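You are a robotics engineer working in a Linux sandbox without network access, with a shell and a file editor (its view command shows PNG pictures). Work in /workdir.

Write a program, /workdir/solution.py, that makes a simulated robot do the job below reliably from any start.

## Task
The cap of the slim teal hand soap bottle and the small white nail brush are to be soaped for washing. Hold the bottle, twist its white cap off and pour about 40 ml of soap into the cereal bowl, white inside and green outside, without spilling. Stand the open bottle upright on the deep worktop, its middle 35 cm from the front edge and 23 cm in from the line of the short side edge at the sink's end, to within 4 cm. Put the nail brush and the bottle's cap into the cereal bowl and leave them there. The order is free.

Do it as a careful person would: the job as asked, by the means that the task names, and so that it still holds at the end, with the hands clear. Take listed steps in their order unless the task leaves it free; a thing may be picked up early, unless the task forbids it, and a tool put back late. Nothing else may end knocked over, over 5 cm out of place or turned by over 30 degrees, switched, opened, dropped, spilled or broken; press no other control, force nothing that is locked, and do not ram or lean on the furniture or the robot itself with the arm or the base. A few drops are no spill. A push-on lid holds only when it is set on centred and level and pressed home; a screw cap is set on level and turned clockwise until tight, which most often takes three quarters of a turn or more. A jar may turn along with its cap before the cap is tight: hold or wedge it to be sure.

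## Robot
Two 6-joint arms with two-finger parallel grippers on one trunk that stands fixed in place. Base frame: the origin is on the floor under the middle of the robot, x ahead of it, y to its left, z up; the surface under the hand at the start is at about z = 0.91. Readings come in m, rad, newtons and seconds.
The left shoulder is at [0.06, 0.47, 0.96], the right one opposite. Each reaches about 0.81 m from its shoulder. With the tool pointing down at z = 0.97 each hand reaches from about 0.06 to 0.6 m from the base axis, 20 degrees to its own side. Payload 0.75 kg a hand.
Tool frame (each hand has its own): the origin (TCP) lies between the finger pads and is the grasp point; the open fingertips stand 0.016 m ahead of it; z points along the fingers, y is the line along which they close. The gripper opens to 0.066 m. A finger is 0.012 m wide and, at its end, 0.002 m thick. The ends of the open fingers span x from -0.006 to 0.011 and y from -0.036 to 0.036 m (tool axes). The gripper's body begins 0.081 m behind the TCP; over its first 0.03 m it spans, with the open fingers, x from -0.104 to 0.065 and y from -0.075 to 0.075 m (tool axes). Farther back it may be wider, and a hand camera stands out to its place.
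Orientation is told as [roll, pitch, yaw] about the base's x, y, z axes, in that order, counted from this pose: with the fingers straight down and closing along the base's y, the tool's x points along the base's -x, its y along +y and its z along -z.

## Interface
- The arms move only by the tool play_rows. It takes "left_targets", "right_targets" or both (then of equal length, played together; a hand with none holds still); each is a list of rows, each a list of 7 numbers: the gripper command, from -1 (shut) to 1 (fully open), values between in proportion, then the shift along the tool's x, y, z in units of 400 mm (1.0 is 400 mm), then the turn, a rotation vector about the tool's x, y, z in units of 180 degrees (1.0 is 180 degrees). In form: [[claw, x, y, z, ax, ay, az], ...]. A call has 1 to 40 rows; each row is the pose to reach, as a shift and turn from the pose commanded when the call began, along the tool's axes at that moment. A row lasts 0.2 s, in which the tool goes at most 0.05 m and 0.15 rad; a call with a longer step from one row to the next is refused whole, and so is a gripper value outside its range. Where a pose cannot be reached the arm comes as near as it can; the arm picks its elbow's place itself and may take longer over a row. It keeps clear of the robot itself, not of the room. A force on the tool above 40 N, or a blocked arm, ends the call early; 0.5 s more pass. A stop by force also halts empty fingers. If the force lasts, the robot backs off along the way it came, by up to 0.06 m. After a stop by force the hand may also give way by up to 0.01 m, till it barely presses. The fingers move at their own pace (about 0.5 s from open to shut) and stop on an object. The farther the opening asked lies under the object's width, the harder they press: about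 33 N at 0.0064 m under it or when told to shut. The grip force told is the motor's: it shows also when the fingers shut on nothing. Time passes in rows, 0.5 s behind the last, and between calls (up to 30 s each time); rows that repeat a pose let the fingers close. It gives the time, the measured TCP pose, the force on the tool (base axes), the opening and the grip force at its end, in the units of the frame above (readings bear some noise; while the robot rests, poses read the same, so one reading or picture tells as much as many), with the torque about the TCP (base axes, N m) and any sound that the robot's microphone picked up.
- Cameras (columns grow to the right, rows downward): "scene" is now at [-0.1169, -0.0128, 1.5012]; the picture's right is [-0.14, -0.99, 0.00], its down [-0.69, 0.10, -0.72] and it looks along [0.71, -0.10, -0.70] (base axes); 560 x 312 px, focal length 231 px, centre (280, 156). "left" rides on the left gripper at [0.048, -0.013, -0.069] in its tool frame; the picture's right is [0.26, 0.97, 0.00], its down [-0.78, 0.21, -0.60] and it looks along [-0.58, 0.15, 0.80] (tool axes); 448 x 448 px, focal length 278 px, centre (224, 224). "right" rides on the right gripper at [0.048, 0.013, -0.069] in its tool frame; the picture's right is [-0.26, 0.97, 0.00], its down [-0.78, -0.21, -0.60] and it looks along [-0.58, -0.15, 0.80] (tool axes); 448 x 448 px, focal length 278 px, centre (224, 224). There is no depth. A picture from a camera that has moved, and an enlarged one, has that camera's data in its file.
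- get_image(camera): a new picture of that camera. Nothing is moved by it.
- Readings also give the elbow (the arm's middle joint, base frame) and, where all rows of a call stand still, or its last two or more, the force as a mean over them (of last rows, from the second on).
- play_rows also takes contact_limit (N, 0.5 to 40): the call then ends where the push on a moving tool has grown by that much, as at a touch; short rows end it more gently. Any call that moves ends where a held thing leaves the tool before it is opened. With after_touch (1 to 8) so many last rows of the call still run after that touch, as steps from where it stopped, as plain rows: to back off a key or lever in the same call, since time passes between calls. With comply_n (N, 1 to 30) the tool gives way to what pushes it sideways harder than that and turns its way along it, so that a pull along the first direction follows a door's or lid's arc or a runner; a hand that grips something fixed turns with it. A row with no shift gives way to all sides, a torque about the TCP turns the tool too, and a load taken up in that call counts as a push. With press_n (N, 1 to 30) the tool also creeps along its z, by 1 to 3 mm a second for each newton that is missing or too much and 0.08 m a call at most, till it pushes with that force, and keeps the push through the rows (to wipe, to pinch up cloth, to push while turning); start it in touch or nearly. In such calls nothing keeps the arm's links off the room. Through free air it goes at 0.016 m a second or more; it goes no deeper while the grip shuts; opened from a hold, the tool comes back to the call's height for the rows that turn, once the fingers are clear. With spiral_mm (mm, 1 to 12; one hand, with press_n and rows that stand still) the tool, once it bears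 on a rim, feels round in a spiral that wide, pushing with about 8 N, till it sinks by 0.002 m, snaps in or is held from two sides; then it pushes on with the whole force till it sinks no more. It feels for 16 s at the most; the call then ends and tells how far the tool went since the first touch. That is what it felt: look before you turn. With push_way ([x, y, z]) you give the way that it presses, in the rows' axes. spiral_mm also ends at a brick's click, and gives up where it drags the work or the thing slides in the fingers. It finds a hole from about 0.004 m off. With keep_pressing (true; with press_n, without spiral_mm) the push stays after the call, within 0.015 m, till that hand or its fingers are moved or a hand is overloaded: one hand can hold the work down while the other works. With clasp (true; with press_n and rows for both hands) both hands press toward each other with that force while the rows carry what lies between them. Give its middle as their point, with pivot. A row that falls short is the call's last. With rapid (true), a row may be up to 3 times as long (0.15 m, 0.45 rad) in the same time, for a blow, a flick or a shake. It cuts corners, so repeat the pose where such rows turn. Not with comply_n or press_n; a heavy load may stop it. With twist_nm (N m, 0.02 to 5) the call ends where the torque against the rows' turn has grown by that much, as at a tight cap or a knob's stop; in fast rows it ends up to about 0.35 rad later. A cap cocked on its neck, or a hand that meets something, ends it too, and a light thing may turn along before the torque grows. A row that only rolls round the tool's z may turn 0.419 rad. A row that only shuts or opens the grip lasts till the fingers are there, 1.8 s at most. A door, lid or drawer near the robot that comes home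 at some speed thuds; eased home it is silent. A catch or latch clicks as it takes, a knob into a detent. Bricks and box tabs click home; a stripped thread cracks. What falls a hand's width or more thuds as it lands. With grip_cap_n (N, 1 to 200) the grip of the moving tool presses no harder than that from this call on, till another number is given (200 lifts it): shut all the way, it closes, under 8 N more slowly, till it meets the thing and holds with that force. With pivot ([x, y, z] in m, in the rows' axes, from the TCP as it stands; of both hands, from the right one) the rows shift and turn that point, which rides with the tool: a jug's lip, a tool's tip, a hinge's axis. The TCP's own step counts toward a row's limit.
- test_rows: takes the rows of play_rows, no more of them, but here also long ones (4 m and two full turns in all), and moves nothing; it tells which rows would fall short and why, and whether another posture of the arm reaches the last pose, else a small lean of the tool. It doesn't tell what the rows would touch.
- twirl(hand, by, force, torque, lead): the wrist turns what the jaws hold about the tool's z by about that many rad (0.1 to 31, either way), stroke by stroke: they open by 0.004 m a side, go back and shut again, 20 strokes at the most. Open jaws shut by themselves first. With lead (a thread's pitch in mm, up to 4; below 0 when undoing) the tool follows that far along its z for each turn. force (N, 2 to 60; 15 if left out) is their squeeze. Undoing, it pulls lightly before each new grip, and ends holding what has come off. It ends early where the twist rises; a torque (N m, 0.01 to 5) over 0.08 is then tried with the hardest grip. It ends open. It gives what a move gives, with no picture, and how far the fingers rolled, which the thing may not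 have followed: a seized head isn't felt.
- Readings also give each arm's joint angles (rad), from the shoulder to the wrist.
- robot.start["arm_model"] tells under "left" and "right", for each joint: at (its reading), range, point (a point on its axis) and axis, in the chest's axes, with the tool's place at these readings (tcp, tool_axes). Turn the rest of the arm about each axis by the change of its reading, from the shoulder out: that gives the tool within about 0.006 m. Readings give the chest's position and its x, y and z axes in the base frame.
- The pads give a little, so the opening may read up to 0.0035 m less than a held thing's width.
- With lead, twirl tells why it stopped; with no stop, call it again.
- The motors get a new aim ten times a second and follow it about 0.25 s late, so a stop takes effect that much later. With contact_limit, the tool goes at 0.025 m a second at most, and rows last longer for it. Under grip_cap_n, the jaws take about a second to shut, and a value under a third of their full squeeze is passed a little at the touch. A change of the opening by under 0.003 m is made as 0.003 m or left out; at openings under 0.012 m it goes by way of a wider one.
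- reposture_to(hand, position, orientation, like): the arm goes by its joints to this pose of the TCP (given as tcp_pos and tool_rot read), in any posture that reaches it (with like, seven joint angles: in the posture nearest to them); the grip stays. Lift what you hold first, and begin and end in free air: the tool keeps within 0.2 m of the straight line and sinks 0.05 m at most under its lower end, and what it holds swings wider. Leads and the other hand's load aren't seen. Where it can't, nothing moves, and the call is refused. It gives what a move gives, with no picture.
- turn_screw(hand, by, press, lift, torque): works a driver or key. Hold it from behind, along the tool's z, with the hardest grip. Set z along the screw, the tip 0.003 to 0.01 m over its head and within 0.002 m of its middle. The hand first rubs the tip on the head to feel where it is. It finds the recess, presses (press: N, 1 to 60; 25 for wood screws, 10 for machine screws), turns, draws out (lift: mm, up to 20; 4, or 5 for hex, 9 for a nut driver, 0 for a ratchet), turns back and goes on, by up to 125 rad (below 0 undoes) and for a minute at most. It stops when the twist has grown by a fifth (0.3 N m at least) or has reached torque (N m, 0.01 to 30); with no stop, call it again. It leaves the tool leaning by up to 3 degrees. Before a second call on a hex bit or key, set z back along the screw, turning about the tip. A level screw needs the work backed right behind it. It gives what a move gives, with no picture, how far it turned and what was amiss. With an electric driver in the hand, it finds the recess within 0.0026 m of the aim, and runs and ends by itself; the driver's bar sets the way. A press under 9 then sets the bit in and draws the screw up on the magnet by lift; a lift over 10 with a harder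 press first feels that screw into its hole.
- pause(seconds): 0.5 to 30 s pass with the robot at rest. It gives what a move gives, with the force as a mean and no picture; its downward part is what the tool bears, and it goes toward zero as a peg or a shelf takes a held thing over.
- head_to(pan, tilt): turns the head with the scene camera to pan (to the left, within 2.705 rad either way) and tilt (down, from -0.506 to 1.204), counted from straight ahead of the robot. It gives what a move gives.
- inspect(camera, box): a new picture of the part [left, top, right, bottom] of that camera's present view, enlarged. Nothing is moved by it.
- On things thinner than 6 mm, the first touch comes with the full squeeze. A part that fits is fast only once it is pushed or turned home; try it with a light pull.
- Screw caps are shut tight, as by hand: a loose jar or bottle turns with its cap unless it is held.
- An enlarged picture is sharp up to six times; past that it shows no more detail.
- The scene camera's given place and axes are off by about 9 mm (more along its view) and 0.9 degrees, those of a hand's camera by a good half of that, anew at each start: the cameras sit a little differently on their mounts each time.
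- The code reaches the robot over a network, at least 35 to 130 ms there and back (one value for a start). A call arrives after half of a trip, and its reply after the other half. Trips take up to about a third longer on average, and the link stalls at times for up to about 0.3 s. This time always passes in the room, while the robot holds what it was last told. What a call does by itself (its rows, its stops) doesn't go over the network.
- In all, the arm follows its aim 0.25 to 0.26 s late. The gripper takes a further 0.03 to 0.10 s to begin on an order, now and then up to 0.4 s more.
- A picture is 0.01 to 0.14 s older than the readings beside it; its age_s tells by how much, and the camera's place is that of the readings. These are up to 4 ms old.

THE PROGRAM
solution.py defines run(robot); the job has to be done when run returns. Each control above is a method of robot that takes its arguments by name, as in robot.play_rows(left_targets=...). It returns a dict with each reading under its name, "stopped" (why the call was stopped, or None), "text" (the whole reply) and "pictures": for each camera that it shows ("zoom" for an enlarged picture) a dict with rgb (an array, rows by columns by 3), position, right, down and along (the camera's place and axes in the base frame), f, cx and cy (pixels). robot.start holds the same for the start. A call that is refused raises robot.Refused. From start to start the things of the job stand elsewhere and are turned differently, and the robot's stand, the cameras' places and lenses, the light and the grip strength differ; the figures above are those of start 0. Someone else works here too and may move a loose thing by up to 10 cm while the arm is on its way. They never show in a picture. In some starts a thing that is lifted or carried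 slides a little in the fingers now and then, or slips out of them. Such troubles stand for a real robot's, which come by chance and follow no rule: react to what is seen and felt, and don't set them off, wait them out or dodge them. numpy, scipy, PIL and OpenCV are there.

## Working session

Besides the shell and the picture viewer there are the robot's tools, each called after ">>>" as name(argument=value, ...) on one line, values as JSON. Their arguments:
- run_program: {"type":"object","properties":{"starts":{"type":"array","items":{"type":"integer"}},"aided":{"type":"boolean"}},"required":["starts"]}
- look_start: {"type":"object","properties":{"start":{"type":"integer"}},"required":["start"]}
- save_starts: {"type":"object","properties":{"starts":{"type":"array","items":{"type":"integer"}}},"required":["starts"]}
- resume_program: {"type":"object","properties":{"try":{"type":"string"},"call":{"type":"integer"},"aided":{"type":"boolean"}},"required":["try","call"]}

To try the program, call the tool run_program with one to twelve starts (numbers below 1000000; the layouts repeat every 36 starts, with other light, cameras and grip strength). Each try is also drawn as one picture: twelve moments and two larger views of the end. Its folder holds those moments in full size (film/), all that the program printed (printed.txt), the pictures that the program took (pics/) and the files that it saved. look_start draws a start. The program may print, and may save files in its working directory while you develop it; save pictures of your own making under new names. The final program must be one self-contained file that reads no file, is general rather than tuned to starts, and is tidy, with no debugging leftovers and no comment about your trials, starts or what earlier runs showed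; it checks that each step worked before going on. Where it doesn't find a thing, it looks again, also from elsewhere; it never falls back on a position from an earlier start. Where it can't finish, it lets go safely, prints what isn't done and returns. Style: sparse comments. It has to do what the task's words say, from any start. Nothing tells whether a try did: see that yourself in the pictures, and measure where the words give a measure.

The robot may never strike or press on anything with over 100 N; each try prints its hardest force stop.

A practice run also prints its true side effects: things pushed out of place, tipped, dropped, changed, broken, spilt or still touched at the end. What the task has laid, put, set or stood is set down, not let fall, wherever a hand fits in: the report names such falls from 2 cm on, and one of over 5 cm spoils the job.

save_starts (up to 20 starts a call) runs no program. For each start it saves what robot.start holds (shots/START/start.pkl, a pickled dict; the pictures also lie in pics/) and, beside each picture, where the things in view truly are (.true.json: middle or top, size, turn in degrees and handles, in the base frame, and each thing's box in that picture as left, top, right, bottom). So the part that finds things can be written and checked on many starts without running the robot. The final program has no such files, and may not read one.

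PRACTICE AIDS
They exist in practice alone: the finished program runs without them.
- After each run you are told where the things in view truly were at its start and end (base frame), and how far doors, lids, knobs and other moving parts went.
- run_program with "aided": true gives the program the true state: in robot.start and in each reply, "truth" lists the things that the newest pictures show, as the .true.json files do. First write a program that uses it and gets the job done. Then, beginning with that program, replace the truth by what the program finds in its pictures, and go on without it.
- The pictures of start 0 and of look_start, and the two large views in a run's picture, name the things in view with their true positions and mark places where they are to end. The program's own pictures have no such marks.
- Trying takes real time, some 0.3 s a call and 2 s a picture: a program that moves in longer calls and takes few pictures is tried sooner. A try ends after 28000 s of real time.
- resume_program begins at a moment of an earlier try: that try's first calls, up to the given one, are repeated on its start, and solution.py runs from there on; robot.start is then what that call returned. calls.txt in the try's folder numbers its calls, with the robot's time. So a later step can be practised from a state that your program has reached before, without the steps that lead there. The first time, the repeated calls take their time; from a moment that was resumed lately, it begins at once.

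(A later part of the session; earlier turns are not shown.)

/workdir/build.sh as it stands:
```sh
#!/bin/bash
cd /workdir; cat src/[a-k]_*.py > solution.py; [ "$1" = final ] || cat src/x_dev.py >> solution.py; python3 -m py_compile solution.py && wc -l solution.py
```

```bash
cd /workdir; ./build.sh; cat src/j_job.py
```

```text
2238 solution.py


# ---------------------------------------------------------------- the job

SIGHTS = np.array([PARK, [0.15, -0.35, 1.85, 0.9, 0.9, -0.6], [0.3, -0.45, 1.95, 0.0, 0.45, 1.2],
                   [0.2, -0.3, 2.2, -0.9, -0.6, 0.8], [0.0, -0.5, 2.3, 0.0, -0.5, -0.5]])
HEAD_POSES = ((0.0, 0.75), (-0.3, 0.85), (0.25, 0.65))
LEAST_WIDTH = 0.009
ATTEMPTS = 6


class Spout:
    """Tips the held bottle with its lip over the bowl."""

    def __init__(self, body, bottle, bowl, style):
        self.body, self.bottle, self.bowl, self.style = body, bottle, bowl, style
        self.tilt = 0.0

    def poses(self, tilts):
        return pouring(self.bowl, self.bottle.hold, self.style, tilts)

    def play(self, tilts):
        hand, arm = self.bottle.hand, self.body.arms[self.bottle.hand]
        back = self.poses(np.linspace(tilts[-1], 0, 8))
        self.tilt, arm.way_out = tilts[-1], [back[k] for k in range(1, 8) if tilts[-1] > 0]
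        self.body.play(hand, solve_arm(hand, self.poses(tilts), arm.aim[4]))

    def tip(self, tilt):
        self.play(np.linspace(self.tilt, tilt, int(abs(tilt - self.tilt) / 0.08) + 2)[1:])

    def dip(self, tilt):
        """Tips to a tilt for a second, and back to where nothing runs."""
        if tilt - self.tilt > 10 * DEGREE:
            self.tip(tilt - 7 * DEGREE)
        self.play(tilt - DEGREE * np.array([4, 1.5, 0, 0, 0, 0, 0, 0, 3.5, 7, 7]))


class Job:
    def __init__(self, robot):
        self.body = Body(robot)
        self.arms, self.eyes = self.body.arms, Eyes(self.body)
        self.bowl, self.bottle, self.cap, self.brush = Bowl(), Bottle(), Cap(), Brush()
        self.room = Room(self.arms, self.bowl, [self.bottle, self.cap, self.brush])
        self.plan, self.finder = Planner(self.room, self.eyes), Finder(self.room, self.eyes)
        self.ready = self.checked = False
        self.poured, self.flow_tilt = 0.0, 70 * DEGREE

    # ------------------------------------------------------------ getting about

    def go(self, hand, q):
        """Goes to a posture; on the way down among the things, it looks at them after every few centimetres."""
        arm = self.arms[hand]
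        if arm.in_step and np.abs(q - arm.aim).max() < 1e-3:
            return
        path, load = self.room.route(hand, q), self.room.load(hand)
        if path is None:
            if load:
                load[0].held_by = None
            raise Trouble(f"there is no clear way for the {hand} arm")
        steps = np.diff(tool_at(hand, np.vstack([arm.aim, path])).p, axis=0)
        among = np.any([self.room.could_meet(hand, path, t) for t in self.room.on_worktop() if self.ready], 0)
        looks = np.ceil(np.cumsum(np.linalg.norm(steps, axis=1) * among * (steps[:, 2] < 0.002)) / 0.08)
        for k, part in enumerate(np.split(path, np.flatnonzero(np.diff(looks)) + 1)):
            if k:
                self.watch_things(hand, part)
            self.body.follow(hand, part)

    def watch_things(self, hand, path):
        """Makes sure that what stands near a path is still there; if not, the way out is upward."""
        arm = self.arms[hand]
        for thing in self.room.on_worktop():
            if not thing.astray and self.room.could_meet(hand, path, thing).any() and self.finder.moved(thing, hand):
                thing.astray, above = True, arm.aimed().shifted(0.07 * UP)
                if track(hand, through([arm.aimed(), above]), arm.aim[4], 0.0) is not None:
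                    arm.way_out = [above]
                raise Trouble(f"the {thing.name} has been moved")

    def park(self, *hands):
        for hand in sorted(hands, key=lambda h: self.bottle.hand == h):
            self.go(hand, self.plan.out_of_way(hand) if self.bottle.hand == hand else PARK)

    def leave(self, hand):
        """Backs out of a tight place."""
        arm = self.arms[hand]
        poses, arm.way_out = arm.way_out, []
        if poses:
            self.body.move(hand, *poses, step=0.015)

    # ------------------------------------------------------------ looking

    def look_from_hand(self, hand, point, yaw=None):
        way = self.plan.viewpoint(hand, point, bearing(point - SHOULDER[hand]) if yaw is None else yaw)
        if way:
            self.park(OTHER[hand])
            self.go(hand, way.joints[0])
            return self.eyes.look(hand)

    def free_hands(self):
        return [hand for hand in HANDS if not self.room.load(hand)]

    def sightings(self, thing):
        """Where it was and all over the worktop: from the head, again with the arms out of the way, from the hands."""
        finder = self.finder
        yield thing.pose and finder.from_head(thing, thing.pose.p)
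        yield (thing.astray or not thing.pose) and finder.scan(thing)
        self.park(*HANDS)
        yield thing.pose and finder.from_head(thing, thing.pose.p) or finder.scan(thing)
        places = [self.room.corner + [x, y, 0] for x, y in ((0.22, 0.15), (0.22, 0.45), (0.35, 0.3))]
        for place, hand in product(([thing.pose.p] if thing.pose else []) + places, self.free_hands()):
            view = self.look_from_hand(hand, place + 0.03 * UP)
            yield view and (finder.spot(view, thing, place, 0.06) or finder.scan(thing, view))

    def find(self, thing):
        pose = next((pose for pose in self.sightings(thing) if pose), None)
        if not pose:
            thing.pose = None
            raise Trouble(f"the {thing.name} can't be seen")
        thing.seen_at(pose)

    def review(self):
        """Follows the things on the worktop; one that doesn't show is hidden, unless its place is bare."""
        for thing in sorted(self.room.on_worktop(), key=lambda thing: not thing.astray):
            view = self.finder.close_up(thing, thing.pose.p)
            pose = self.finder.spot(view, thing, thing.pose.p, 0.04)
            if pose:
                thing.seen_at(pose)
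            elif thing.astray or self.finder.vacated(view, thing):
                thing.astray = True
                self.find(thing)
        if not self.bowl.pose:
            self.find(self.bowl)

    def confirm(self, thing, hand, found_at):
        """Makes sure that a thing stands as it did. From so near, a hand judges the bottle's distance badly."""
        finder = self.finder
        pose = thing is not self.bottle and finder.respot(self.eyes.look(hand), thing)
        if pose:
            return thing.seen_at(pose)
        off = finder.strayed(thing, found_at)
        if not (thing is self.bottle and finder.respot(self.eyes.look(hand), thing) if off is None else off < STILL):
            thing.astray = True
            raise Trouble(f"the {thing.name} isn't where it was")

    # ------------------------------------------------------------ getting ready

    def survey(self):
        for hand in HANDS:
            self.body.reposture(hand, PARK)
        for pan, tilt in HEAD_POSES:
            self.room.corner = find_corner(self.eyes.face(pan, tilt))
            if self.room.corner is not None:
                break
        else:
            raise Trouble("the worktop's corner can't be seen")
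        self.range_head(self.finder.likely_poses(self.finder.overview(), self.bowl))
        for thing in (self.bowl, self.bottle, self.brush):
            thing.pose = self.finder.scan(thing)
        self.room.chart(self.eyes.whole, self.room.corner)

    def range_head(self, guesses):
        """Shifts the head's camera along its line of sight till the bowl shows at its true size."""
        for guess in guesses:
            view = self.eyes.zoom(guess.p + 0.04 * UP, 0.3)
            pose, share = fit_rim(view, fit_rim(view, guess)[0])
            if share > 0.8:
                sight = pose.p + RIM_HEIGHT * UP - view.pose.p
                self.eyes.shift_head(sight * (TABLE - pose.p[2]) / sight[2])
                corner = find_corner(self.eyes.whole)
                self.room.corner = self.room.corner if corner is None else corner
                return

    def calibrate(self, hand):
        """Finds the joints' offsets and the camera's place from pictures of the room."""
        arm, shots = self.arms[hand], []
        for q in SIGHTS:
            self.go(hand, q)
            shots.append((arm.joints() - arm.zero, self.eyes.raw(hand)))
            if len(shots) == 1:
                tool = arm.reading()
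        zero, turned = fit_joint_zeros(hand, shots)
        arm.aim, arm.zero = arm.aim + zero - arm.zero, zero
        self.eyes.mount[hand] = Pose(fit_mount([view for _, view in shots], tool), turned)

    def align_head(self):
        """Shifts the head's camera so that it sees the bowl where the hands see it, unless that is moved meanwhile."""
        bowl = self.bowl
        for _ in range(3):
            place = bowl.pose.p
            views = [self.look_from_hand(hand, place + RIM_HEIGHT * UP) for hand in HANDS]
            poses = [self.finder.spot(view, bowl, place, 0.05) for view in views if view]
            self.park(*HANDS)
            self.find(bowl)
            if span(bowl.pose.p, place) < STILL:
                shifts = [pose.p - place for pose in poses if pose]
                shift = sum(shifts, np.zeros(3)) / (len(shifts) + 0.2)
                self.eyes.shift_head(shift)
                for thing in self.room.on_worktop():
                    thing.pose = thing.pose.shifted(shift)
                return self.room.chart(self.eyes.whole, self.room.corner + shift)

    def prepare(self):
        self.survey()
        for hand in HANDS:
            self.calibrate(hand)
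            self.park(hand)
        if not self.bowl.pose:
            self.find(self.bowl)
            self.range_head([self.bowl.pose])
        self.align_head()
        self.ready = True
        for thing in (self.bottle, self.brush):
            if not thing.pose:
                self.find(thing)
                self.room.chart(self.eyes.whole, self.room.corner)

    # ------------------------------------------------------------ picking and placing

    def pick(self, thing, hand, options):
        body, arm, found_at = self.body, self.arms[hand], thing.pose
        self.park(OTHER[hand])
        picks = self.plan.picks(thing, thing.pose, hand, options)
        if picks and thing is self.bottle:
            view = self.look_from_hand(hand, thing.pose.apply(thing.middle), bearing(picks[0][0].poses.R[0, :, 2]))
            thing.seen_at(view and self.finder.spot(view, thing, thing.pose.p, 0.04) or thing.pose)
            picks = self.plan.picks(thing, thing.pose, hand, options)
        if not picks:
            raise Trouble(f"the {hand} hand has no way to take the {thing.name}")
        way, grasp = picks[0]
        thing.tries[hand, grasp.kind] += 1
        body.set_grip(hand, thing.opening)
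        self.go(hand, way.joints[0])
        arm.way_out = [way.poses[0]]
        body.settle(hand, 0.003)
        for back in (0.04, 0.0):
            self.watch_things(hand, way.joints)
            self.confirm(thing, hand, found_at)
            tool = thing.pose * grasp.tool
            body.move(hand, tool.backed(back + 0.03), tool.backed(back))
            body.settle(hand)
        if not LEAST_WIDTH < body.set_grip(hand, 0.0) < thing.loose_opening:
            raise Trouble(f"the fingers didn't shut well on the {thing.name}")
        thing.taken(hand, grasp.hold, grasp.kind, arm.width())
        arm.way_out = [tool.shifted(thing.lift * UP)]
        self.leave(hand)
        self.check_hold(thing)

    def check_hold(self, thing):
        if self.arms[thing.hand].width() < LEAST_WIDTH:
            raise Trouble(f"the {thing.name} has slipped out")

    def check_seat(self):
        """Looks whether the bottle has slid in the fingers. As it tapers, even a small slide changes their opening."""
        bottle, width = self.bottle, self.arms[self.bottle.hand].width()
        self.check_hold(bottle)
        hold = self.finder.hold_of(bottle)
        if not hold:
            return
        slide = np.linalg.norm(hold.apply(bottle.middle) - bottle.hold.apply(bottle.middle))
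        swing = np.linalg.norm(rot_vector(hold.R @ bottle.hold.R.T))
        if max(slide / 0.012, swing / (6 * DEGREE)) > (1.0 if abs(width - bottle.held_width) > 0.001 else 2.2):
            bottle.hold, bottle.held_width, fingers = hold, width, hold.inv().p
            if abs(fingers[0]) > 0.015 or fingers[2] > 0.112:
                bottle.held_by = None
            raise Trouble("the bottle has slid in the fingers")

    def lower(self, hand, tool):
        """Goes down in steps till the worktop holds the hand back; gives the last pose aimed at."""
        arm, heights = self.arms[hand], []
        for depth in np.arange(-0.016, 0.04, 0.008):
            self.body.move(hand, tool.shifted(-depth * UP), step=0.006)
            heights.append(arm.pose().p[2] - tool.p[2])
            sunk = -np.diff(heights)
            if len(sunk) and sunk[-1] < 0.004 and heights[-1] < 0.007 or len(sunk) > 1 and sunk[-2:].sum() < 0.006:
                break
        return arm.aimed()

    def put_down(self, thing, way):
        body, hand, arm = self.body, thing.hand, self.arms[thing.hand]
        tool = way.poses[-1].shifted(-thing.lift * UP)
        self.park(OTHER[hand])
        self.go(hand, way.joints[-1])
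        arm.way_out = [way.poses[-1]]
        body.settle(hand)
        self.watch_things(hand, way.joints)
        self.check_seat() if thing is self.bottle else self.check_hold(thing)
        pressed = self.lower(hand, tool)
        self.check_hold(thing)
        thing.pose, thing.hand = self.plan.left_at(thing, tool * thing.hold), None
        arm.way_out = [pressed.shifted(0.012 * UP), way.poses[0]]
        body.set_grip(hand, thing.opening)
        self.leave(hand)

    def takers(self, thing, finish, options):
        """For each hand, the grasps with which it can finish, as {(hand, kind): score}."""
        ways = {(hand, kind): finish(hand, thing, grasp.hold)
                for hand in HANDS for kind, grasp in {g.kind: g for g in options}.items()}
        return {key: way.score for key, way in ways.items() if way}

    def relay(self, thing, options, scores):
        """A way to put a held thing down where the hand that can best finish with it can take it, or None."""
        for slack in (0.25, 2.0):
            least = max(scores.values(), default=0) - slack
            takers = [(hand, [g for g in options if scores.get((hand, g.kind), -9) > least]) for hand in HANDS]
            way = self.plan.aside(thing.hand, thing, thing.hold, takers if scores else [(thing.hand, thing.grasps)])
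            if way:
                return way

    def fetch(self, thing, finish, options):
        """Gets the thing into a hand that can finish with it, by way of the worktop if need be; gives that way."""
        for relays in range(3):
            if not thing.hand:
                self.find(thing)
            scores = self.takers(thing, finish, options)
            if not scores:
                raise Trouble(f"no hand has a way to finish with the {thing.name}")
            enough = min(max(scores.values()) - 0.3, 0.1) - relays
            if not thing.hand:
                self.pick(thing, *self.choose_pick(thing, {key for key in scores if scores[key] > enough}, scores))
            way = any(thing.held_by == g.kind for g in options) and finish(thing.hand, thing, thing.hold)
            relay = not (way and way.score > enough) and self.relay(thing, options, scores)
            if way and not relay:
                return way
            if not relay:
                break
            self.put_down(thing, relay)
        raise Trouble(f"the {thing.name} can't be brought where it has to go")

    def choose_pick(self, thing, finishing, scores):
        """A free hand and its grasps: such as can finish, or else any that lift the thing."""
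        picks = [pick for hand in self.free_hands() for pick in self.plan.picks(thing, thing.pose, hand, thing.grasps)]
        if not picks:
            raise Trouble(f"no hand has a way to take the {thing.name}")

        def worth(pick):
            way, key = pick[0], (pick[0].hand, pick[1].kind)
            return min(way.score, 0.6) * 2 + (1 + 0.5 * scores[key] if key in finishing else 0) + 0.1 * way.score

        way, grasp = max(picks, key=worth)
        direct = (way.hand, grasp.kind) in finishing
        return way.hand, [g for g in thing.grasps if not direct or (way.hand, g.kind) in finishing]

    # ------------------------------------------------------------ the cap

    def reach_cap(self, hand, seat):
        """Brings the open fingers down to the cap by sight; gives the tool's pose there in the holder's frame."""
        body = self.body
        self.arms[hand].way_out = [seat.backed(0.06)]
        for reach, back in ((0.025, 0.025), (0.005, 0.01)):
            body.settle(hand)
            shift, share = fit_cap(self.eyes.look(hand), seat * CAP_GRASP.inv() * CAP_SEAT, reach)
            if share < 0.4:
                raise Trouble("the cap can't be seen on the bottle")
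            seat = seat.shifted(shift)
            body.move(hand, seat.backed(back + 0.015), seat.backed(back), step=0.008)
        return self.arms[OTHER[hand]].pose().inv() * seat

    def twist_off(self, hand, seat_in_holder):
        body, arm, holder = self.body, self.arms[hand], self.arms[OTHER[hand]]

        def rolled(angle, back=0.0):
            return (seat * Pose(np.zeros(3), turn(UP, angle))).backed(back)

        def apart():
            return (holder.pose().p - arm.pose().p) @ seat.R[:, 2]

        for stroke in range(8):
            seat = (holder.pose() * seat_in_holder).backed(min(0.001 * stroke, 0.003))
            body.move(hand, rolled(CAP_STROKE), step=0.005, angle=0.14)
            arm.way_out = [rolled(CAP_STROKE, 0.06)]
            body.settle(hand)
            if not 0.021 < body.set_grip(hand, 0.0) < 0.03:
                raise Trouble("the fingers didn't shut well on the cap")
            body.move(hand, rolled(-CAP_STROKE, 0.001), angle=0.12)
            arm.way_out = [rolled(-CAP_STROKE, 0.06)]
            if stroke >= 2:
                before = apart()
                body.move(hand, rolled(-CAP_STROKE, 0.024), step=0.006)
                if apart() - before > 0.012 and arm.width() > 0.021:
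                    return
                if arm.width() < 0.021:
                    raise Trouble("the fingers slid off the cap")
                body.move(hand, rolled(-CAP_STROKE))
            body.set_grip(hand, CAP_OPENING)
        raise Trouble("the cap doesn't come off")

    def uncap(self):
        body, bottle = self.body, self.bottle
        self.fetch(bottle, self.plan.pour, POURING_GRASPS)
        holder, hand = bottle.hand, OTHER[bottle.hand]
        way = self.plan.uncap(holder, bottle, bottle.hold)
        if not way:
            bottle.held_by = None
            raise Trouble("there is no room to unscrew the cap")
        self.park(hand)
        self.go(holder, way.joints[0])
        body.settle(holder)
        body.hold_still(holder)
        self.check_seat()
        body.set_grip(hand, 0.054)
        self.go(hand, way.poses.joints[0])
        try:
            self.twist_off(hand, self.reach_cap(hand, way.poses.poses))
        except Trouble:
            bottle.held_by = None
            raise
        bottle.lose_cap()
        self.cap.taken(hand, CAP_GRASP.inv() * CAP_SEAT, self.cap.grasps[0].kind, self.arms[hand].width())
        self.leave(hand)

    # ------------------------------------------------------------ the soap

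    def soap_poured(self, spout):
        """The millilitres in the bowl; where the bottle hides the puddle, it is tipped farther back."""
        self.check_hold(self.bottle)
        ml = self.finder.gauge(self.bottle)
        if ml is None:
            spout.tip(30 * DEGREE)
            ml = self.finder.gauge(self.bottle)
        if ml is None:
            raise Trouble("the puddle can't be watched")
        return ml

    def pour(self):
        """Pours in dashes that get smaller, measuring after each. The gauge reads high by about half a dash."""
        body, bottle = self.body, self.bottle
        self.park(*HANDS)
        self.find(self.bowl)
        way = self.fetch(bottle, self.plan.pour, POURING_GRASPS)
        self.park(OTHER[bottle.hand])
        self.go(bottle.hand, way.joints[0])
        self.watch_things(bottle.hand, way.joints)
        self.check_seat()
        spout = Spout(body, bottle, self.bowl.pose, way.poses)
        spout.tip(45 * DEGREE)
        body.settle(bottle.hand, 0.003)
        self.poured = self.soap_poured(spout)
        self.flow_tilt -= 3 * DEGREE
        while self.poured < DOSE_ML and self.flow_tilt < POUR_TILTS[-1]:
            self.flow_tilt += DEGREE * np.interp(self.poured, [0.5, 2, 13, 28], [2.0, 1.0, 0.6, 0.25])
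            spout.dip(self.flow_tilt)
            self.poured = self.soap_poured(spout)
            if self.poured >= DOSE_ML:
                spout.tip(spout.tilt - 10 * DEGREE)
                body.call("pause", seconds=2.0)
                self.poured = self.soap_poured(spout)
        spout.tip(0.0)
        body.call("pause", seconds=1.5)
        if self.poured < DOSE_ML - 5:
            raise Trouble("too little soap comes out")

    # ------------------------------------------------------------ putting things in their places

    def goal(self):
        return self.room.corner + GOAL_FROM_CORNER

    def goal_crowded(self):
        """Whether the bottle at its place would hem in a thing that has yet to be taken."""
        return any(span(thing.pose.p, self.goal()) < 0.15 for thing in self.room.standing_things(self.bottle))

    def stand_bottle(self):
        bottle, finish = self.bottle, self.plan.to_goal
        way = bottle.hand and bottle.held_by and not self.goal_crowded() and finish(bottle.hand, bottle, bottle.hold)
        if bottle.hand and not (way and way.score > 0.1):
            relay = self.relay(bottle, BODY_GRASPS, self.takers(bottle, finish, BODY_GRASPS))
            if relay:
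                return self.put_down(bottle, relay)
        self.put_down(bottle, way or self.fetch(bottle, finish, BODY_GRASPS))
        self.park(*HANDS)
        self.find(bottle)

    def sink(self, thing):
        """Lays a thing in the bowl."""
        body, finder = self.body, self.finder
        way = self.fetch(thing, self.plan.into_bowl, thing.grasps)
        hand, planned = thing.hand, self.bowl.pose.p
        self.park(OTHER[hand])
        self.go(hand, way.joints[0])
        body.settle(hand)
        self.check_hold(thing)
        if not (finder.follow_rim(self.eyes.look(hand)) or finder.follow_rim(finder.close_up(self.bowl, planned))):
            self.bowl.astray = True
            raise Trouble("the bowl isn't where it was")
        poses = way.poses.shifted(self.bowl.pose.p - planned)
        self.arms[hand].way_out = [poses[0]]
        body.move(hand, poses[0], poses[-1].shifted(0.012 * UP))
        body.settle(hand, 0.002, 2)
        body.move(hand, poses[-1], step=0.005)
        self.check_hold(thing)
        thing.hand = None
        body.set_grip(hand, thing.loose_opening)
        self.check_sunk(thing, hand, poses[-1] * thing.hold)

    def check_sunk(self, thing, hand, let_go_at):
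        """Backs out of the bowl and looks whether the thing lies in it."""
        def views():
            yield self.eyes.look(hand)
            self.park(hand)
            yield self.finder.close_up(self.bowl, self.bowl.pose.p)
            for other in self.free_hands():
                yield self.look_from_hand(other, self.bowl.pose.p + 0.02 * UP)

        thing.sunk_at, thing.pose = self.plan.sunk_at(thing, let_go_at), None
        self.leave(hand)
        if not any(view and lies_in_soap(view, self.bowl.pose, thing) for view in views()):
            thing.sunk_at = None
            thing.fall()
            raise Trouble(f"the {thing.name} doesn't show in the bowl")

    def check_result(self):
        self.park(*HANDS)
        self.review()
        self.find(self.bottle)
        self.checked = self.bottle_placed()

    # ------------------------------------------------------------ the order of things

    def bottle_placed(self):
        bottle = self.bottle
        return not bottle.capped and not bottle.hand and bottle.pose and span(bottle.pose.p, self.goal()) < 0.032

    def undone(self):
        """What is left to do, as (words, step) pairs: those that go in order, and those that don't."""
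        bottle, cap, brush = self.bottle, self.cap, self.brush
        first = [("looking round", not self.ready, self.prepare),
                 ("unscrewing the cap", bottle.capped, self.uncap),
                 ("pouring the soap", self.poured < DOSE_ML - 5, self.pour)]
        later = [("standing the bottle in its place", bottle, self.stand_bottle),
                 ("putting the cap in the bowl", cap, lambda: self.sink(cap)),
                 ("putting the nail brush in the bowl", brush, lambda: self.sink(brush))]
        later = [entry for entry in later if not (self.bottle_placed() if entry[1] is bottle else entry[1].sunk_at)]
        later.sort(key=lambda entry: (not entry[1].hand, entry[1] is bottle and self.ready and self.goal_crowded()))
        if not later and not self.checked:
            later = [("checking the result", None, self.check_result)]
        return [(words, step) for words, due, step in first if due], [(words, step) for words, _, step in later]

    def recover(self):
        """Lets go of what isn't properly held and backs both hands out."""
        for hand in sorted(HANDS, key=lambda h: self.bottle.hand == h):
            arm, load = self.arms[hand], self.room.load(hand)
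            lost = load and arm.width() < LEAST_WIDTH and load[0]
            if lost:
                lost.pose, lost.hand = self.plan.left_at(lost, arm.pose() * lost.hold), None
                lost.fall()
            if not self.room.load(hand) and arm.opening() < LEAST_WIDTH:
                self.body.set_grip(hand, 0.054)
            if not arm.in_step:
                self.body.reposture(hand, arm.joints())
            self.leave(hand)
            if lost and lost is not self.bottle and span(lost.pose.p, self.bowl.pose.p) < RIM_RADIUS:
                self.check_sunk(lost, hand, lost.pose)

    def withdraw(self, hand):
        """Sets down what the hand still holds and takes it out of the way."""
        load = self.room.load(hand)
        way = load and self.plan.aside(hand, *load, takers=())
        if way:
            self.put_down(load[0], way)
        self.park(hand)

    def attempt(self, words, *steps):
        try:
            self.recover()
            for step in steps:
                step()
            return True
        except Trouble as trouble:
            print(f"Trouble in {words}: {trouble}")
            return False

    def run(self):
        failures = Counter()
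        for _ in range(40):
            first, later = self.undone()
            steps = [step for step in first[:1] or later if failures[step[0]] < ATTEMPTS]
            if not steps:
                break
            words, step = min(steps, key=lambda step: failures[step[0]] // 2)
            failures[words] += not self.attempt(words, *[self.review] * self.ready, step)
        for hand in sorted(HANDS * 2, key=lambda h: self.bottle.hand != h):
            self.attempt("taking the hands away", lambda: self.withdraw(hand))
        for words, _ in sum(self.undone(), []):
            print("Not done:", words)


def run(robot):
    Job(robot).run()
```

>>> run_program(starts=[71,72,74,76,79,83,86,89,92,96,98,64], aided=true)

```text
start 71: the program ran to its end; ended at 346 s after 252 calls; force stops 0; side effects: none; picture: runs/034_start71/film.png
truly, at the start (base frame, m): hand soap bottle middle [0.549, 0.168, 0.991], turned -6.0 degrees; cereal bowl middle [0.45, 0.005, 0.944], turned 31.0 degrees; deep worktop top [0.64, 0.52, 0.91], turned -90.0 degrees; nail brush middle [0.367, 0.278, 0.929], turned -56.0 degrees; lid middle [0.549, 0.168, 1.068], turned -6.0 degrees; cucumber end middle [0.575, 0.335, 0.933], turned -90.0 degrees; carrot top middle [0.6, 0.29, 0.933], turned -90.0 degrees; scrubbing brush middle [0.37, 0.543, 0.952], turned -90.0 degrees; potato middle [0.585, 0.435, 0.939], turned -70.0 degrees
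truly, at the end (base frame, m): hand soap bottle middle [0.608, 0.093, 0.991], turned -59.0 degrees; cereal bowl middle [0.45, 0.005, 0.944], turned 31.0 degrees; deep worktop top [0.64, 0.52, 0.91], turned -90.0 degrees; nail brush middle [0.448, 0.011, 0.949], turned -25.0 degrees; lid middle [0.471, 0.005, 0.925], turned -124.0 degrees; scrubbing brush middle [0.37, 0.543, 0.952], turned -90.0 degrees; mug middle [0.37, 0.682, 0.957], turned -90.0 degrees; potato middle [0.585, 0.435, 0.939], turned -70.0 degrees; cucumber end middle [0.575, 0.335, 0.933], turned -90.0 degrees; carrot top middle [0.6, 0.29, 0.933], turned -90.0 degrees; spoon middle [0.605, 0.547, 0.919], turned -10.0 degrees; plastic board middle [0.63, 0.36, 0.915], turned -90.0 degrees; potato middle [0.66, 0.415, 0.939], turned -20.0 degrees; squeezed lime half middle [0.65, 0.325, 0.932], turned -90.0 degrees; mug middle [0.37, 0.832, 0.957], turned -90.0 degrees; side plate middle [0.613, 0.69, 0.92], turned -90.0 degrees
truly, parts that move: cutlery drawer slides from 0 (shut) to 420 (open) mm: 0 at the start, 0 to 0 on the way, 0 at the end; kettle lid turns from 0 (shut) to 82 (open) degrees: -0 at the start, -0 to -0 on the way, -0 at the end
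END 338 s, poured 42.3 off goal 11

start 72: the program ran to its end; ended at 438 s after 309 calls; force stops 1, the hardest at 40 N; side effects: none; picture: runs/034_start72/film.png
truly, at the start (base frame, m): hand soap bottle middle [0.559, 0.026, 0.991], turned -150.0 degrees; cereal bowl middle [0.348, -0.146, 0.944], turned -174.0 degrees; deep worktop top [0.64, 0.42, 0.91], turned -90.0 degrees; nail brush middle [0.459, 0.239, 0.929], turned -154.0 degrees; lid middle [0.559, 0.026, 1.068], turned -150.0 degrees; scrubbing brush middle [0.37, 0.443, 0.952], turned -90.0 degrees; cucumber end middle [0.575, 0.235, 0.933], turned -90.0 degrees; carrot top middle [0.6, 0.19, 0.933], turned -90.0 degrees
truly, at the end (base frame, m): hand soap bottle middle [0.599, -0.001, 0.991], turned -115.0 degrees; cereal bowl middle [0.348, -0.146, 0.944], turned -174.0 degrees; deep worktop top [0.64, 0.42, 0.91], turned -90.0 degrees; nail brush middle [0.354, -0.137, 0.952], turned 67.0 degrees; scrubbing brush middle [0.37, 0.443, 0.952], turned -90.0 degrees; mug middle [0.37, 0.582, 0.957], turned -90.0 degrees; mug middle [0.37, 0.732, 0.957], turned -90.0 degrees; potato middle [0.585, 0.335, 0.939], turned -70.0 degrees; side plate middle [0.613, 0.59, 0.92], turned -90.0 degrees; spoon middle [0.605, 0.447, 0.919], turned -10.0 degrees; cucumber end middle [0.575, 0.235, 0.933], turned -90.0 degrees; potato middle [0.66, 0.315, 0.939], turned -20.0 degrees
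truly, parts that move: cutlery drawer slides from 0 (shut) to 420 (open) mm: 0 at the start, 0 to 0 on the way, 0 at the end; kettle lid turns from 0 (shut) to 82 (open) degrees: -0 at the start, -0 to -0 on the way, -0 at the end; towel drawer slides from 0 (shut) to 420 (open) mm: 0 at the start, 0 to 0 on the way, 0 at the end
END 430 s, poured 49.7 off goal 1

start 74: the program ran to its end; ended at 475 s after 337 calls; force stops 0; side effects: none; picture: runs/034_start74/film.png
truly, at the start (base frame, m): hand soap bottle middle [0.54, 0.158, 0.991], turned 138.0 degrees; cereal bowl middle [0.561, -0.057, 0.944], turned -148.0 degrees; deep worktop top [0.64, 0.52, 0.91], turned -90.0 degrees; nail brush middle [0.35, 0.166, 0.929], turned -81.0 degrees; lid middle [0.54, 0.158, 1.068], turned 138.0 degrees; cucumber end middle [0.575, 0.335, 0.933], turned -90.0 degrees; carrot top middle [0.6, 0.29, 0.933], turned -90.0 degrees; scrubbing brush middle [0.37, 0.543, 0.952], turned -90.0 degrees; potato middle [0.585, 0.435, 0.939], turned -70.0 degrees
truly, at the end (base frame, m): hand soap bottle middle [0.607, 0.101, 0.991], turned 164.0 degrees; cereal bowl middle [0.561, -0.057, 0.944], turned -148.0 degrees; deep worktop top [0.64, 0.52, 0.91], turned -90.0 degrees; nail brush middle [0.562, -0.057, 0.94], turned 54.0 degrees; scrubbing brush middle [0.37, 0.543, 0.952], turned -90.0 degrees; mug middle [0.37, 0.682, 0.957], turned -90.0 degrees; potato middle [0.585, 0.435, 0.939], turned -70.0 degrees; cucumber end middle [0.575, 0.335, 0.933], turned -90.0 degrees; carrot top middle [0.6, 0.29, 0.933], turned -90.0 degrees; spoon middle [0.605, 0.547, 0.919], turned -10.0 degrees; plastic board middle [0.63, 0.36, 0.915],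 turned -90.0 degrees; potato middle [0.66, 0.415, 0.939], turned -20.0 degrees; mug middle [0.37, 0.832, 0.957], turned -90.0 degrees; squeezed lime half middle [0.65, 0.325, 0.932], turned -90.0 degrees; side plate middle [0.613, 0.69, 0.92], turned -90.0 degrees
truly, parts that move: cutlery drawer slides from 0 (shut) to 420 (open) mm: 0 at the start, 0 to 0 on the way, 0 at the end; kettle lid turns from 0 (shut) to 82 (open) degrees: -0 at the start, -0 to -0 on the way, -0 at the end; towel drawer slides from 0 (shut) to 420 (open) mm: 0 at the start, 0 to 0 on the way, 0 at the end
154 Trouble in pouring the soap: the bottle has slid in the fingers
END 468 s, poured 44.0 off goal 7

start 76: the program ran to its end; ended at 363 s after 262 calls; force stops 0; side effects: none; picture: runs/034_start76/film.png
truly, at the start (base frame, m): hand soap bottle middle [0.518, -0.12, 0.991], turned 2.0 degrees; cereal bowl middle [0.355, -0.196, 0.944], turned -105.0 degrees; deep worktop top [0.64, 0.27, 0.91], turned -90.0 degrees; nail brush middle [0.372, -0.025, 0.929], turned 75.0 degrees; lid middle [0.518, -0.12, 1.068], turned 2.0 degrees; mug middle [0.37, 0.432, 0.957], turned -90.0 degrees; mug middle [0.37, 0.582, 0.957], turned -90.0 degrees; scrubbing brush middle [0.37, 0.293, 0.952], turned -90.0 degrees; tumbler middle [0.37, 0.75, 0.956], turned -90.0 degrees; side plate middle [0.613, 0.44, 0.92], turned -90.0 degrees
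truly, at the end (base frame, m): hand soap bottle middle [0.611, -0.147, 0.991], turned -9.0 degrees; cereal bowl middle [0.355, -0.196, 0.944], turned -105.0 degrees; deep worktop top [0.64, 0.27, 0.91], turned -90.0 degrees; nail brush middle [0.355, -0.197, 0.941], turned -66.0 degrees; lid middle [0.324, -0.2, 0.931], turned -45.0 degrees; mug middle [0.37, 0.432, 0.957], turned -90.0 degrees; mug middle [0.37, 0.582, 0.957], turned -90.0 degrees; scrubbing brush middle [0.37, 0.293, 0.952], turned -90.0 degrees; tumbler middle [0.37, 0.75, 0.956], turned -90.0 degrees; side plate middle [0.613, 0.44, 0.92], turned -90.0 degrees; wide utensil drawer middle [0.465, 0.518, 0.756], slid to 0.0 (shut 0.0, open 0.42); spoon middle [0.605, 0.297, 0.919], turned -10.0 degrees; potato middle [0.585, 0.185, 0.939], turned -70.0 degrees
truly, parts that move: wide utensil drawer slides from 0 (shut) to 420 (open) mm: 0 at the start, 0 to 0 on the way, 0 at the end; soap pump slides from 0 (shut) to 13 (open) mm: -0 at the start, -0 to -0 on the way, -0 at the end; kettle lid turns from 0 (shut) to 82 (open) degrees: -0 at the start, -0 to -0 on the way, -0 at the end; cutlery drawer slides from 0 (shut) to 420 (open) mm: 0 at the start, 0 to 0 on the way, 0 at the end
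END 353 s, poured 49.8 off goal 11

start 79: the program ran to its end; ended at 406 s after 324 calls; force stops 0; side effects: none; picture: runs/034_start79/film.png
truly, at the start (base frame, m): hand soap bottle middle [0.603, -0.003, 0.991], turned 128.0 degrees; cereal bowl middle [0.407, -0.131, 0.944], turned 61.0 degrees; deep worktop top [0.69, 0.37, 0.91], turned -90.0 degrees; nail brush middle [0.401, 0.132, 0.929], turned -46.0 degrees; lid middle [0.603, -0.003, 1.068], turned 128.0 degrees; mug middle [0.42, 0.532, 0.957], turned -90.0 degrees; scrubbing brush middle [0.42, 0.393, 0.952], turned -90.0 degrees; mug middle [0.42, 0.682, 0.957], turned -90.0 degrees
truly, at the end (base frame, m): hand soap bottle middle [0.654, -0.051, 0.991], turned -121.0 degrees; cereal bowl middle [0.407, -0.131, 0.944], turned 61.0 degrees; deep worktop top [0.69, 0.37, 0.91], turned -90.0 degrees; nail brush middle [0.415, -0.129, 0.942], turned 129.0 degrees; mug middle [0.42, 0.532, 0.957], turned -90.0 degrees; scrubbing brush middle [0.42, 0.393, 0.952], turned -90.0 degrees; mug middle [0.42, 0.682, 0.957], turned -90.0 degrees; potato middle [0.635, 0.285, 0.939], turned -70.0 degrees; side plate middle [0.663, 0.54, 0.92], turned -90.0 degrees
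truly, parts that move: cutlery drawer slides from 0 (shut) to 420 (open) mm: 0 at the start, 0 to 0 on the way, 0 at the end; kettle lid turns from 0 (shut) to 82 (open) degrees: -0 at the start, -0 to -0 on the way, -0 at the end; towel drawer slides from 0 (shut) to 420 (open) mm: 0 at the start, 0 to 0 on the way, 0 at the end
END 398 s, poured 44.9 off goal 4

start 83: the program ran to its end; ended at 447 s after 354 calls; force stops 0; side effects: none; picture: runs/034_start83/film.png
truly, at the start (base frame, m): hand soap bottle middle [0.564, -0.069, 0.991], turned 106.0 degrees; cereal bowl middle [0.634, -0.213, 0.944], turned 75.0 degrees; deep worktop top [0.69, 0.37, 0.91], turned -90.0 degrees; nail brush middle [0.489, 0.227, 0.929], turned -140.0 degrees; lid middle [0.564, -0.069, 1.068], turned 106.0 degrees; mug middle [0.42, 0.532, 0.957], turned -90.0 degrees; scrubbing brush middle [0.42, 0.393, 0.952], turned -90.0 degrees; mug middle [0.42, 0.682, 0.957], turned -90.0 degrees; side plate middle [0.663, 0.54, 0.92], turned -90.0 degrees; potato middle [0.635, 0.285, 0.939], turned -70.0 degrees
truly, at the end (base frame, m): hand soap bottle middle [0.651, -0.047, 0.991], turned -164.0 degrees; cereal bowl middle [0.634, -0.213, 0.944], turned 75.0 degrees; deep worktop top [0.69, 0.37, 0.91], turned -90.0 degrees; nail brush middle [0.646, -0.213, 0.952], turned -1.0 degrees; mug middle [0.42, 0.532, 0.957], turned -90.0 degrees; scrubbing brush middle [0.42, 0.393, 0.952], turned -90.0 degrees; mug middle [0.42, 0.682, 0.957], turned -90.0 degrees; side plate middle [0.663, 0.54, 0.92], turned -90.0 degrees; potato middle [0.635, 0.285, 0.939], turned -70.0 degrees
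truly, parts that move: kettle lid turns from 0 (shut) to 82 (open) degrees: -0 at the start, -0 to -0 on the way, -0 at the end; cutlery drawer slides from 0 (shut) to 420 (open) mm: 0 at the start, 0 to 0 on the way, 0 at the end
END 439 s, poured 42.9 off goal 3

start 86: the program ran to its end; ended at 355 s after 283 calls; force stops 0; side effects: none; picture: runs/034_start86/film.png
truly, at the start (base frame, m): hand soap bottle middle [0.563, 0.072, 0.991], turned 8.0 degrees; cereal bowl middle [0.372, -0.108, 0.944], turned -83.0 degrees; deep worktop top [0.69, 0.47, 0.91], turned -90.0 degrees; nail brush middle [0.615, 0.127, 0.929], turned 173.0 degrees; lid middle [0.563, 0.072, 1.068], turned 7.0 degrees; scrubbing brush middle [0.42, 0.493, 0.952], turned -90.0 degrees; cucumber end middle [0.625, 0.285, 0.933], turned -90.0 degrees; carrot top middle [0.65, 0.24, 0.933], turned -90.0 degrees
truly, at the end (base frame, m): hand soap bottle middle [0.666, 0.045, 0.991], turned -15.0 degrees; cereal bowl middle [0.372, -0.108, 0.944], turned -83.0 degrees; deep worktop top [0.69, 0.47, 0.91], turned -90.0 degrees; nail brush middle [0.372, -0.114, 0.952], turned 134.0 degrees; scrubbing brush middle [0.42, 0.493, 0.952], turned -90.0 degrees; mug middle [0.42, 0.632, 0.957], turned -90.0 degrees; mug middle [0.42, 0.782, 0.957], turned -90.0 degrees; potato middle [0.635, 0.385, 0.939], turned -70.0 degrees; cucumber end middle [0.625, 0.285, 0.933], turned -90.0 degrees; spoon middle [0.655, 0.497, 0.919], turned -10.0 degrees
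truly, parts that move: cutlery drawer slides from 0 (shut) to 420 (open) mm: 0 at the start, 0 to 0 on the way, 0 at the end; kettle lid turns from 0 (shut) to 82 (open) degrees: -0 at the start, -0 to -0 on the way, -0 at the end
END 347 s, poured 43.7 off goal 17

start 89: the program ran to its end; ended at 473 s after 380 calls; force stops 0; side effects: none; picture: runs/034_start89/film.png
truly, at the start (base frame, m): hand soap bottle middle [0.559, -0.084, 0.991], turned 173.0 degrees; cereal bowl middle [0.384, -0.129, 0.944], turned 18.0 degrees; deep worktop top [0.64, 0.32, 0.91], turned -90.0 degrees; nail brush middle [0.398, 0.104, 0.929], turned 4.0 degrees; lid middle [0.559, -0.084, 1.068], turned 173.0 degrees; mug middle [0.37, 0.482, 0.957], turned -90.0 degrees; scrubbing brush middle [0.37, 0.343, 0.952], turned -90.0 degrees; mug middle [0.37, 0.632, 0.957], turned -90.0 degrees; side plate middle [0.613, 0.49, 0.92], turned -90.0 degrees; tumbler middle [0.37, 0.8, 0.956], turned -90.0 degrees; potato middle [0.585, 0.235, 0.939], turned -70.0 degrees; spoon middle [0.605, 0.347, 0.919], turned -10.0 degrees
truly, at the end (base frame, m): hand soap bottle middle [0.605, -0.101, 0.991], turned -108.0 degrees; cereal bowl middle [0.384, -0.129, 0.944], turned 18.0 degrees; deep worktop top [0.64, 0.32, 0.91], turned -90.0 degrees; nail brush middle [0.39, -0.133, 0.948], turned -24.0 degrees; lid middle [0.367, -0.114, 0.928], turned 6.0 degrees; mug middle [0.37, 0.482, 0.957], turned -90.0 degrees; scrubbing brush middle [0.37, 0.343, 0.952], turned -90.0 degrees; mug middle [0.37, 0.632, 0.957], turned -90.0 degrees; side plate middle [0.613, 0.49, 0.92], turned -90.0 degrees; tumbler middle [0.37, 0.8, 0.956], turned -90.0 degrees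; potato middle [0.585, 0.235, 0.939], turned -70.0 degrees; spoon middle [0.605, 0.347, 0.919], turned -10.0 degrees; wide utensil drawer middle [0.465, 0.568, 0.756], slid to 0.0 (shut 0.0, open 0.42)
truly, parts that move: wide utensil drawer slides from 0 (shut) to 420 (open) mm: 0 at the start, 0 to 0 on the way, 0 at the end; soap pump slides from 0 (shut) to 13 (open) mm: -0 at the start, -0 to -0 on the way, -0 at the end; kettle lid turns from 0 (shut) to 82 (open) degrees: -0 at the start, -0 to -0 on the way, -0 at the end; cutlery drawer slides from 0 (shut) to 420 (open) mm: 0 at the start, 0 to 0 on the way, 0 at the end; kettle switch turns from 0 (shut) to 14 (open) degrees: 0 at the start, 0 to 0 on the way, 0 at the end; towel drawer slides from 0 (shut) to 420 (open) mm: 0 at the start, 0 to 0 on the way, 0 at the end
155 Trouble in pouring the soap: the bottle has slid in the fingers
253 Trouble in standing the bottle in its place: the bottle has slid in the fingers
END 465 s, poured 43.2 off goal 5

start 92: the program ran to its end; ended at 378 s after 292 calls; force stops 0; side effects: none; picture: runs/034_start92/film.png
truly, at the start (base frame, m): hand soap bottle middle [0.553, -0.069, 0.991], turned 42.0 degrees; cereal bowl middle [0.343, -0.162, 0.944], turned 174.0 degrees; deep worktop top [0.64, 0.42, 0.91], turned -90.0 degrees; nail brush middle [0.378, 0.243, 0.929], turned 12.0 degrees; lid middle [0.553, -0.069, 1.068], turned 42.0 degrees; scrubbing brush middle [0.37, 0.443, 0.952], turned -90.0 degrees; mug middle [0.37, 0.582, 0.957], turned -90.0 degrees; mug middle [0.37, 0.732, 0.957], turned -90.0 degrees; potato middle [0.585, 0.335, 0.939], turned -70.0 degrees; side plate middle [0.613, 0.59, 0.92], turned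 -90.0 degrees; spoon middle [0.605, 0.447, 0.919], turned -10.0 degrees; cucumber end middle [0.575, 0.235, 0.933], turned -90.0 degrees; potato middle [0.66, 0.315, 0.939], turned -20.0 degrees
truly, at the end (base frame, m): hand soap bottle middle [0.605, -0.001, 0.991], turned 60.0 degrees; cereal bowl middle [0.343, -0.162, 0.944], turned 174.0 degrees; deep worktop top [0.64, 0.42, 0.91], turned -90.0 degrees; nail brush middle [0.344, -0.175, 0.936], turned -176.0 degrees; lid middle [0.341, -0.14, 0.925], turned 115.0 degrees; scrubbing brush middle [0.37, 0.443, 0.952], turned -90.0 degrees; mug middle [0.37, 0.582, 0.957], turned -90.0 degrees; mug middle [0.37, 0.732, 0.957], turned -90.0 degrees; potato middle [0.585, 0.335, 0.939], turned -70.0 degrees; side plate middle [0.613, 0.59, 0.92], turned -90.0 degrees; spoon middle [0.605, 0.447, 0.919], turned -10.0 degrees; cucumber end middle [0.575, 0.235, 0.933], turned -90.0 degrees; potato middle [0.66, 0.315, 0.939], turned -20.0 degrees
truly, parts that move: kettle lid turns from 0 (shut) to 82 (open) degrees: -0 at the start, -0 to -0 on the way, -0 at the end; cutlery drawer slides from 0 (shut) to 420 (open) mm: 0 at the start, 0 to 0 on the way, 0 at the end; towel drawer slides from 0 (shut) to 420 (open) mm: 0 at the start, 0 to 0 on the way, 0 at the end
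END 370 s, poured 44.8 off goal 5

start 96: the program ran to its end; ended at 350 s after 260 calls; force stops 0; side effects: none; picture: runs/034_start96/film.png
truly, at the start (base frame, m): hand soap bottle middle [0.594, -0.179, 0.991], turned 58.0 degrees; cereal bowl middle [0.418, -0.243, 0.944], turned -76.0 degrees; deep worktop top [0.69, 0.27, 0.91], turned -90.0 degrees; nail brush middle [0.356, -0.039, 0.929], turned -171.0 degrees; lid middle [0.594, -0.179, 1.068], turned 58.0 degrees; mug middle [0.42, 0.432, 0.957], turned -90.0 degrees; mug middle [0.42, 0.582, 0.957], turned -90.0 degrees; scrubbing brush middle [0.42, 0.293, 0.952], turned -90.0 degrees; tumbler middle [0.42, 0.75, 0.956], turned -90.0 degrees; side plate middle [0.663, 0.44, 0.92], turned -90.0 degrees
truly, at the end (base frame, m): hand soap bottle middle [0.645, -0.144, 0.991], turned -14.0 degrees; cereal bowl middle [0.418, -0.243, 0.944], turned -76.0 degrees; deep worktop top [0.69, 0.27, 0.91], turned -90.0 degrees; nail brush middle [0.418, -0.244, 0.939], turned -112.0 degrees; lid middle [0.388, -0.243, 0.931], turned 15.0 degrees; mug middle [0.42, 0.432, 0.957], turned -90.0 degrees; mug middle [0.42, 0.582, 0.957], turned -90.0 degrees; scrubbing brush middle [0.42, 0.293, 0.952], turned -90.0 degrees; tumbler middle [0.42, 0.75, 0.956], turned -90.0 degrees; side plate middle [0.663, 0.44, 0.92], turned -90.0 degrees
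truly, parts that move: soap pump slides from 0 (shut) to 13 (open) mm: -0 at the start, -0 to -0 on the way, -0 at the end; wide utensil drawer slides from 0 (shut) to 420 (open) mm: 0 at the start, 0 to 0 on the way, 0 at the end; kettle lid turns from 0 (shut) to 82 (open) degrees: -0 at the start, -0 to -0 on the way, -0 at the end; cutlery drawer slides from 0 (shut) to 420 (open) mm: 0 at the start, 0 to 0 on the way, 0 at the end
END 349 s, poured 41.9 off goal 8

start 98: the program ran to its end; ended at 377 s after 298 calls; force stops 0; side effects: none; picture: runs/034_start98/film.png
truly, at the start (base frame, m): hand soap bottle middle [0.577, 0.19, 0.991], turned 41.0 degrees; cereal bowl middle [0.589, 0.0, 0.944], turned 59.0 degrees; deep worktop top [0.69, 0.57, 0.91], turned -90.0 degrees; nail brush middle [0.436, 0.257, 0.929], turned -152.0 degrees; lid middle [0.577, 0.19, 1.068], turned 41.0 degrees
truly, at the end (base frame, m): hand soap bottle middle [0.657, 0.145, 0.991], turned -60.0 degrees; cereal bowl middle [0.589, 0.0, 0.944], turned 59.0 degrees; deep worktop top [0.69, 0.57, 0.91], turned -90.0 degrees; nail brush middle [0.589, -0.02, 0.94], turned -178.0 degrees; scrubbing brush middle [0.42, 0.593, 0.952], turned -90.0 degrees; mug middle [0.42, 0.732, 0.957], turned -90.0 degrees; potato middle [0.635, 0.485, 0.939], turned -70.0 degrees; cucumber end middle [0.625, 0.385, 0.933], turned -90.0 degrees; carrot top middle [0.65, 0.34, 0.933], turned -90.0 degrees; plastic board middle [0.68, 0.41, 0.915], turned -90.0 degrees
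truly, parts that move: cutlery drawer slides from 0 (shut) to 420 (open) mm: 0 at the start, 0 to 0 on the way, 0 at the end; kettle lid turns from 0 (shut) to 82 (open) degrees: -0 at the start, -0 to -0 on the way, -0 at the end; towel drawer slides from 0 (shut) to 420 (open) mm: 0 at the start, 0 to 0 on the way, 0 at the end
END 369 s, poured 40.8 off goal 9

start 64: the program ran to its end; ended at 318 s after 229 calls; force stops 0; side effects: none; picture: runs/034_start64/film.png
truly, at the start (base frame, m): hand soap bottle middle [0.564, 0.207, 0.991], turned 88.0 degrees; cereal bowl middle [0.401, 0.006, 0.944], turned -66.0 degrees; deep worktop top [0.69, 0.57, 0.91], turned -90.0 degrees; nail brush middle [0.405, 0.274, 0.929], turned 118.0 degrees; lid middle [0.564, 0.207, 1.068], turned 88.0 degrees; scrubbing brush middle [0.42, 0.593, 0.952], turned -90.0 degrees; cucumber end middle [0.625, 0.385, 0.933], turned -90.0 degrees; carrot top middle [0.65, 0.34, 0.933], turned -90.0 degrees
truly, at the end (base frame, m): hand soap bottle middle [0.655, 0.148, 0.991], turned 176.0 degrees; cereal bowl middle [0.401, 0.006, 0.944], turned -66.0 degrees; deep worktop top [0.69, 0.57, 0.91], turned -90.0 degrees; nail brush middle [0.401, 0.007, 0.94], turned -180.0 degrees; lid middle [0.401, 0.036, 0.93], turned 139.0 degrees; scrubbing brush middle [0.42, 0.593, 0.952], turned -90.0 degrees; mug middle [0.42, 0.732, 0.957], turned -90.0 degrees; potato middle [0.635, 0.485, 0.939], turned -70.0 degrees; cucumber end middle [0.625, 0.385, 0.933], turned -90.0 degrees; carrot top middle [0.65, 0.34, 0.933], turned -90.0 degrees; plastic board middle [0.68, 0.41, 0.915], turned -90.0 degrees
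truly, parts that move: cutlery drawer slides from 0 (shut) to 420 (open) mm: 0 at the start, 0 to 0 on the way, 0 at the end; kettle lid turns from 0 (shut) to 82 (open) degrees: -0 at the start, -0 to -0 on the way, -0 at the end; towel drawer slides from 0 (shut) to 420 (open) mm: 0 at the start, 0 to 0 on the way, 0 at the end
END 311 s, poured 42.8 off goal 5
```

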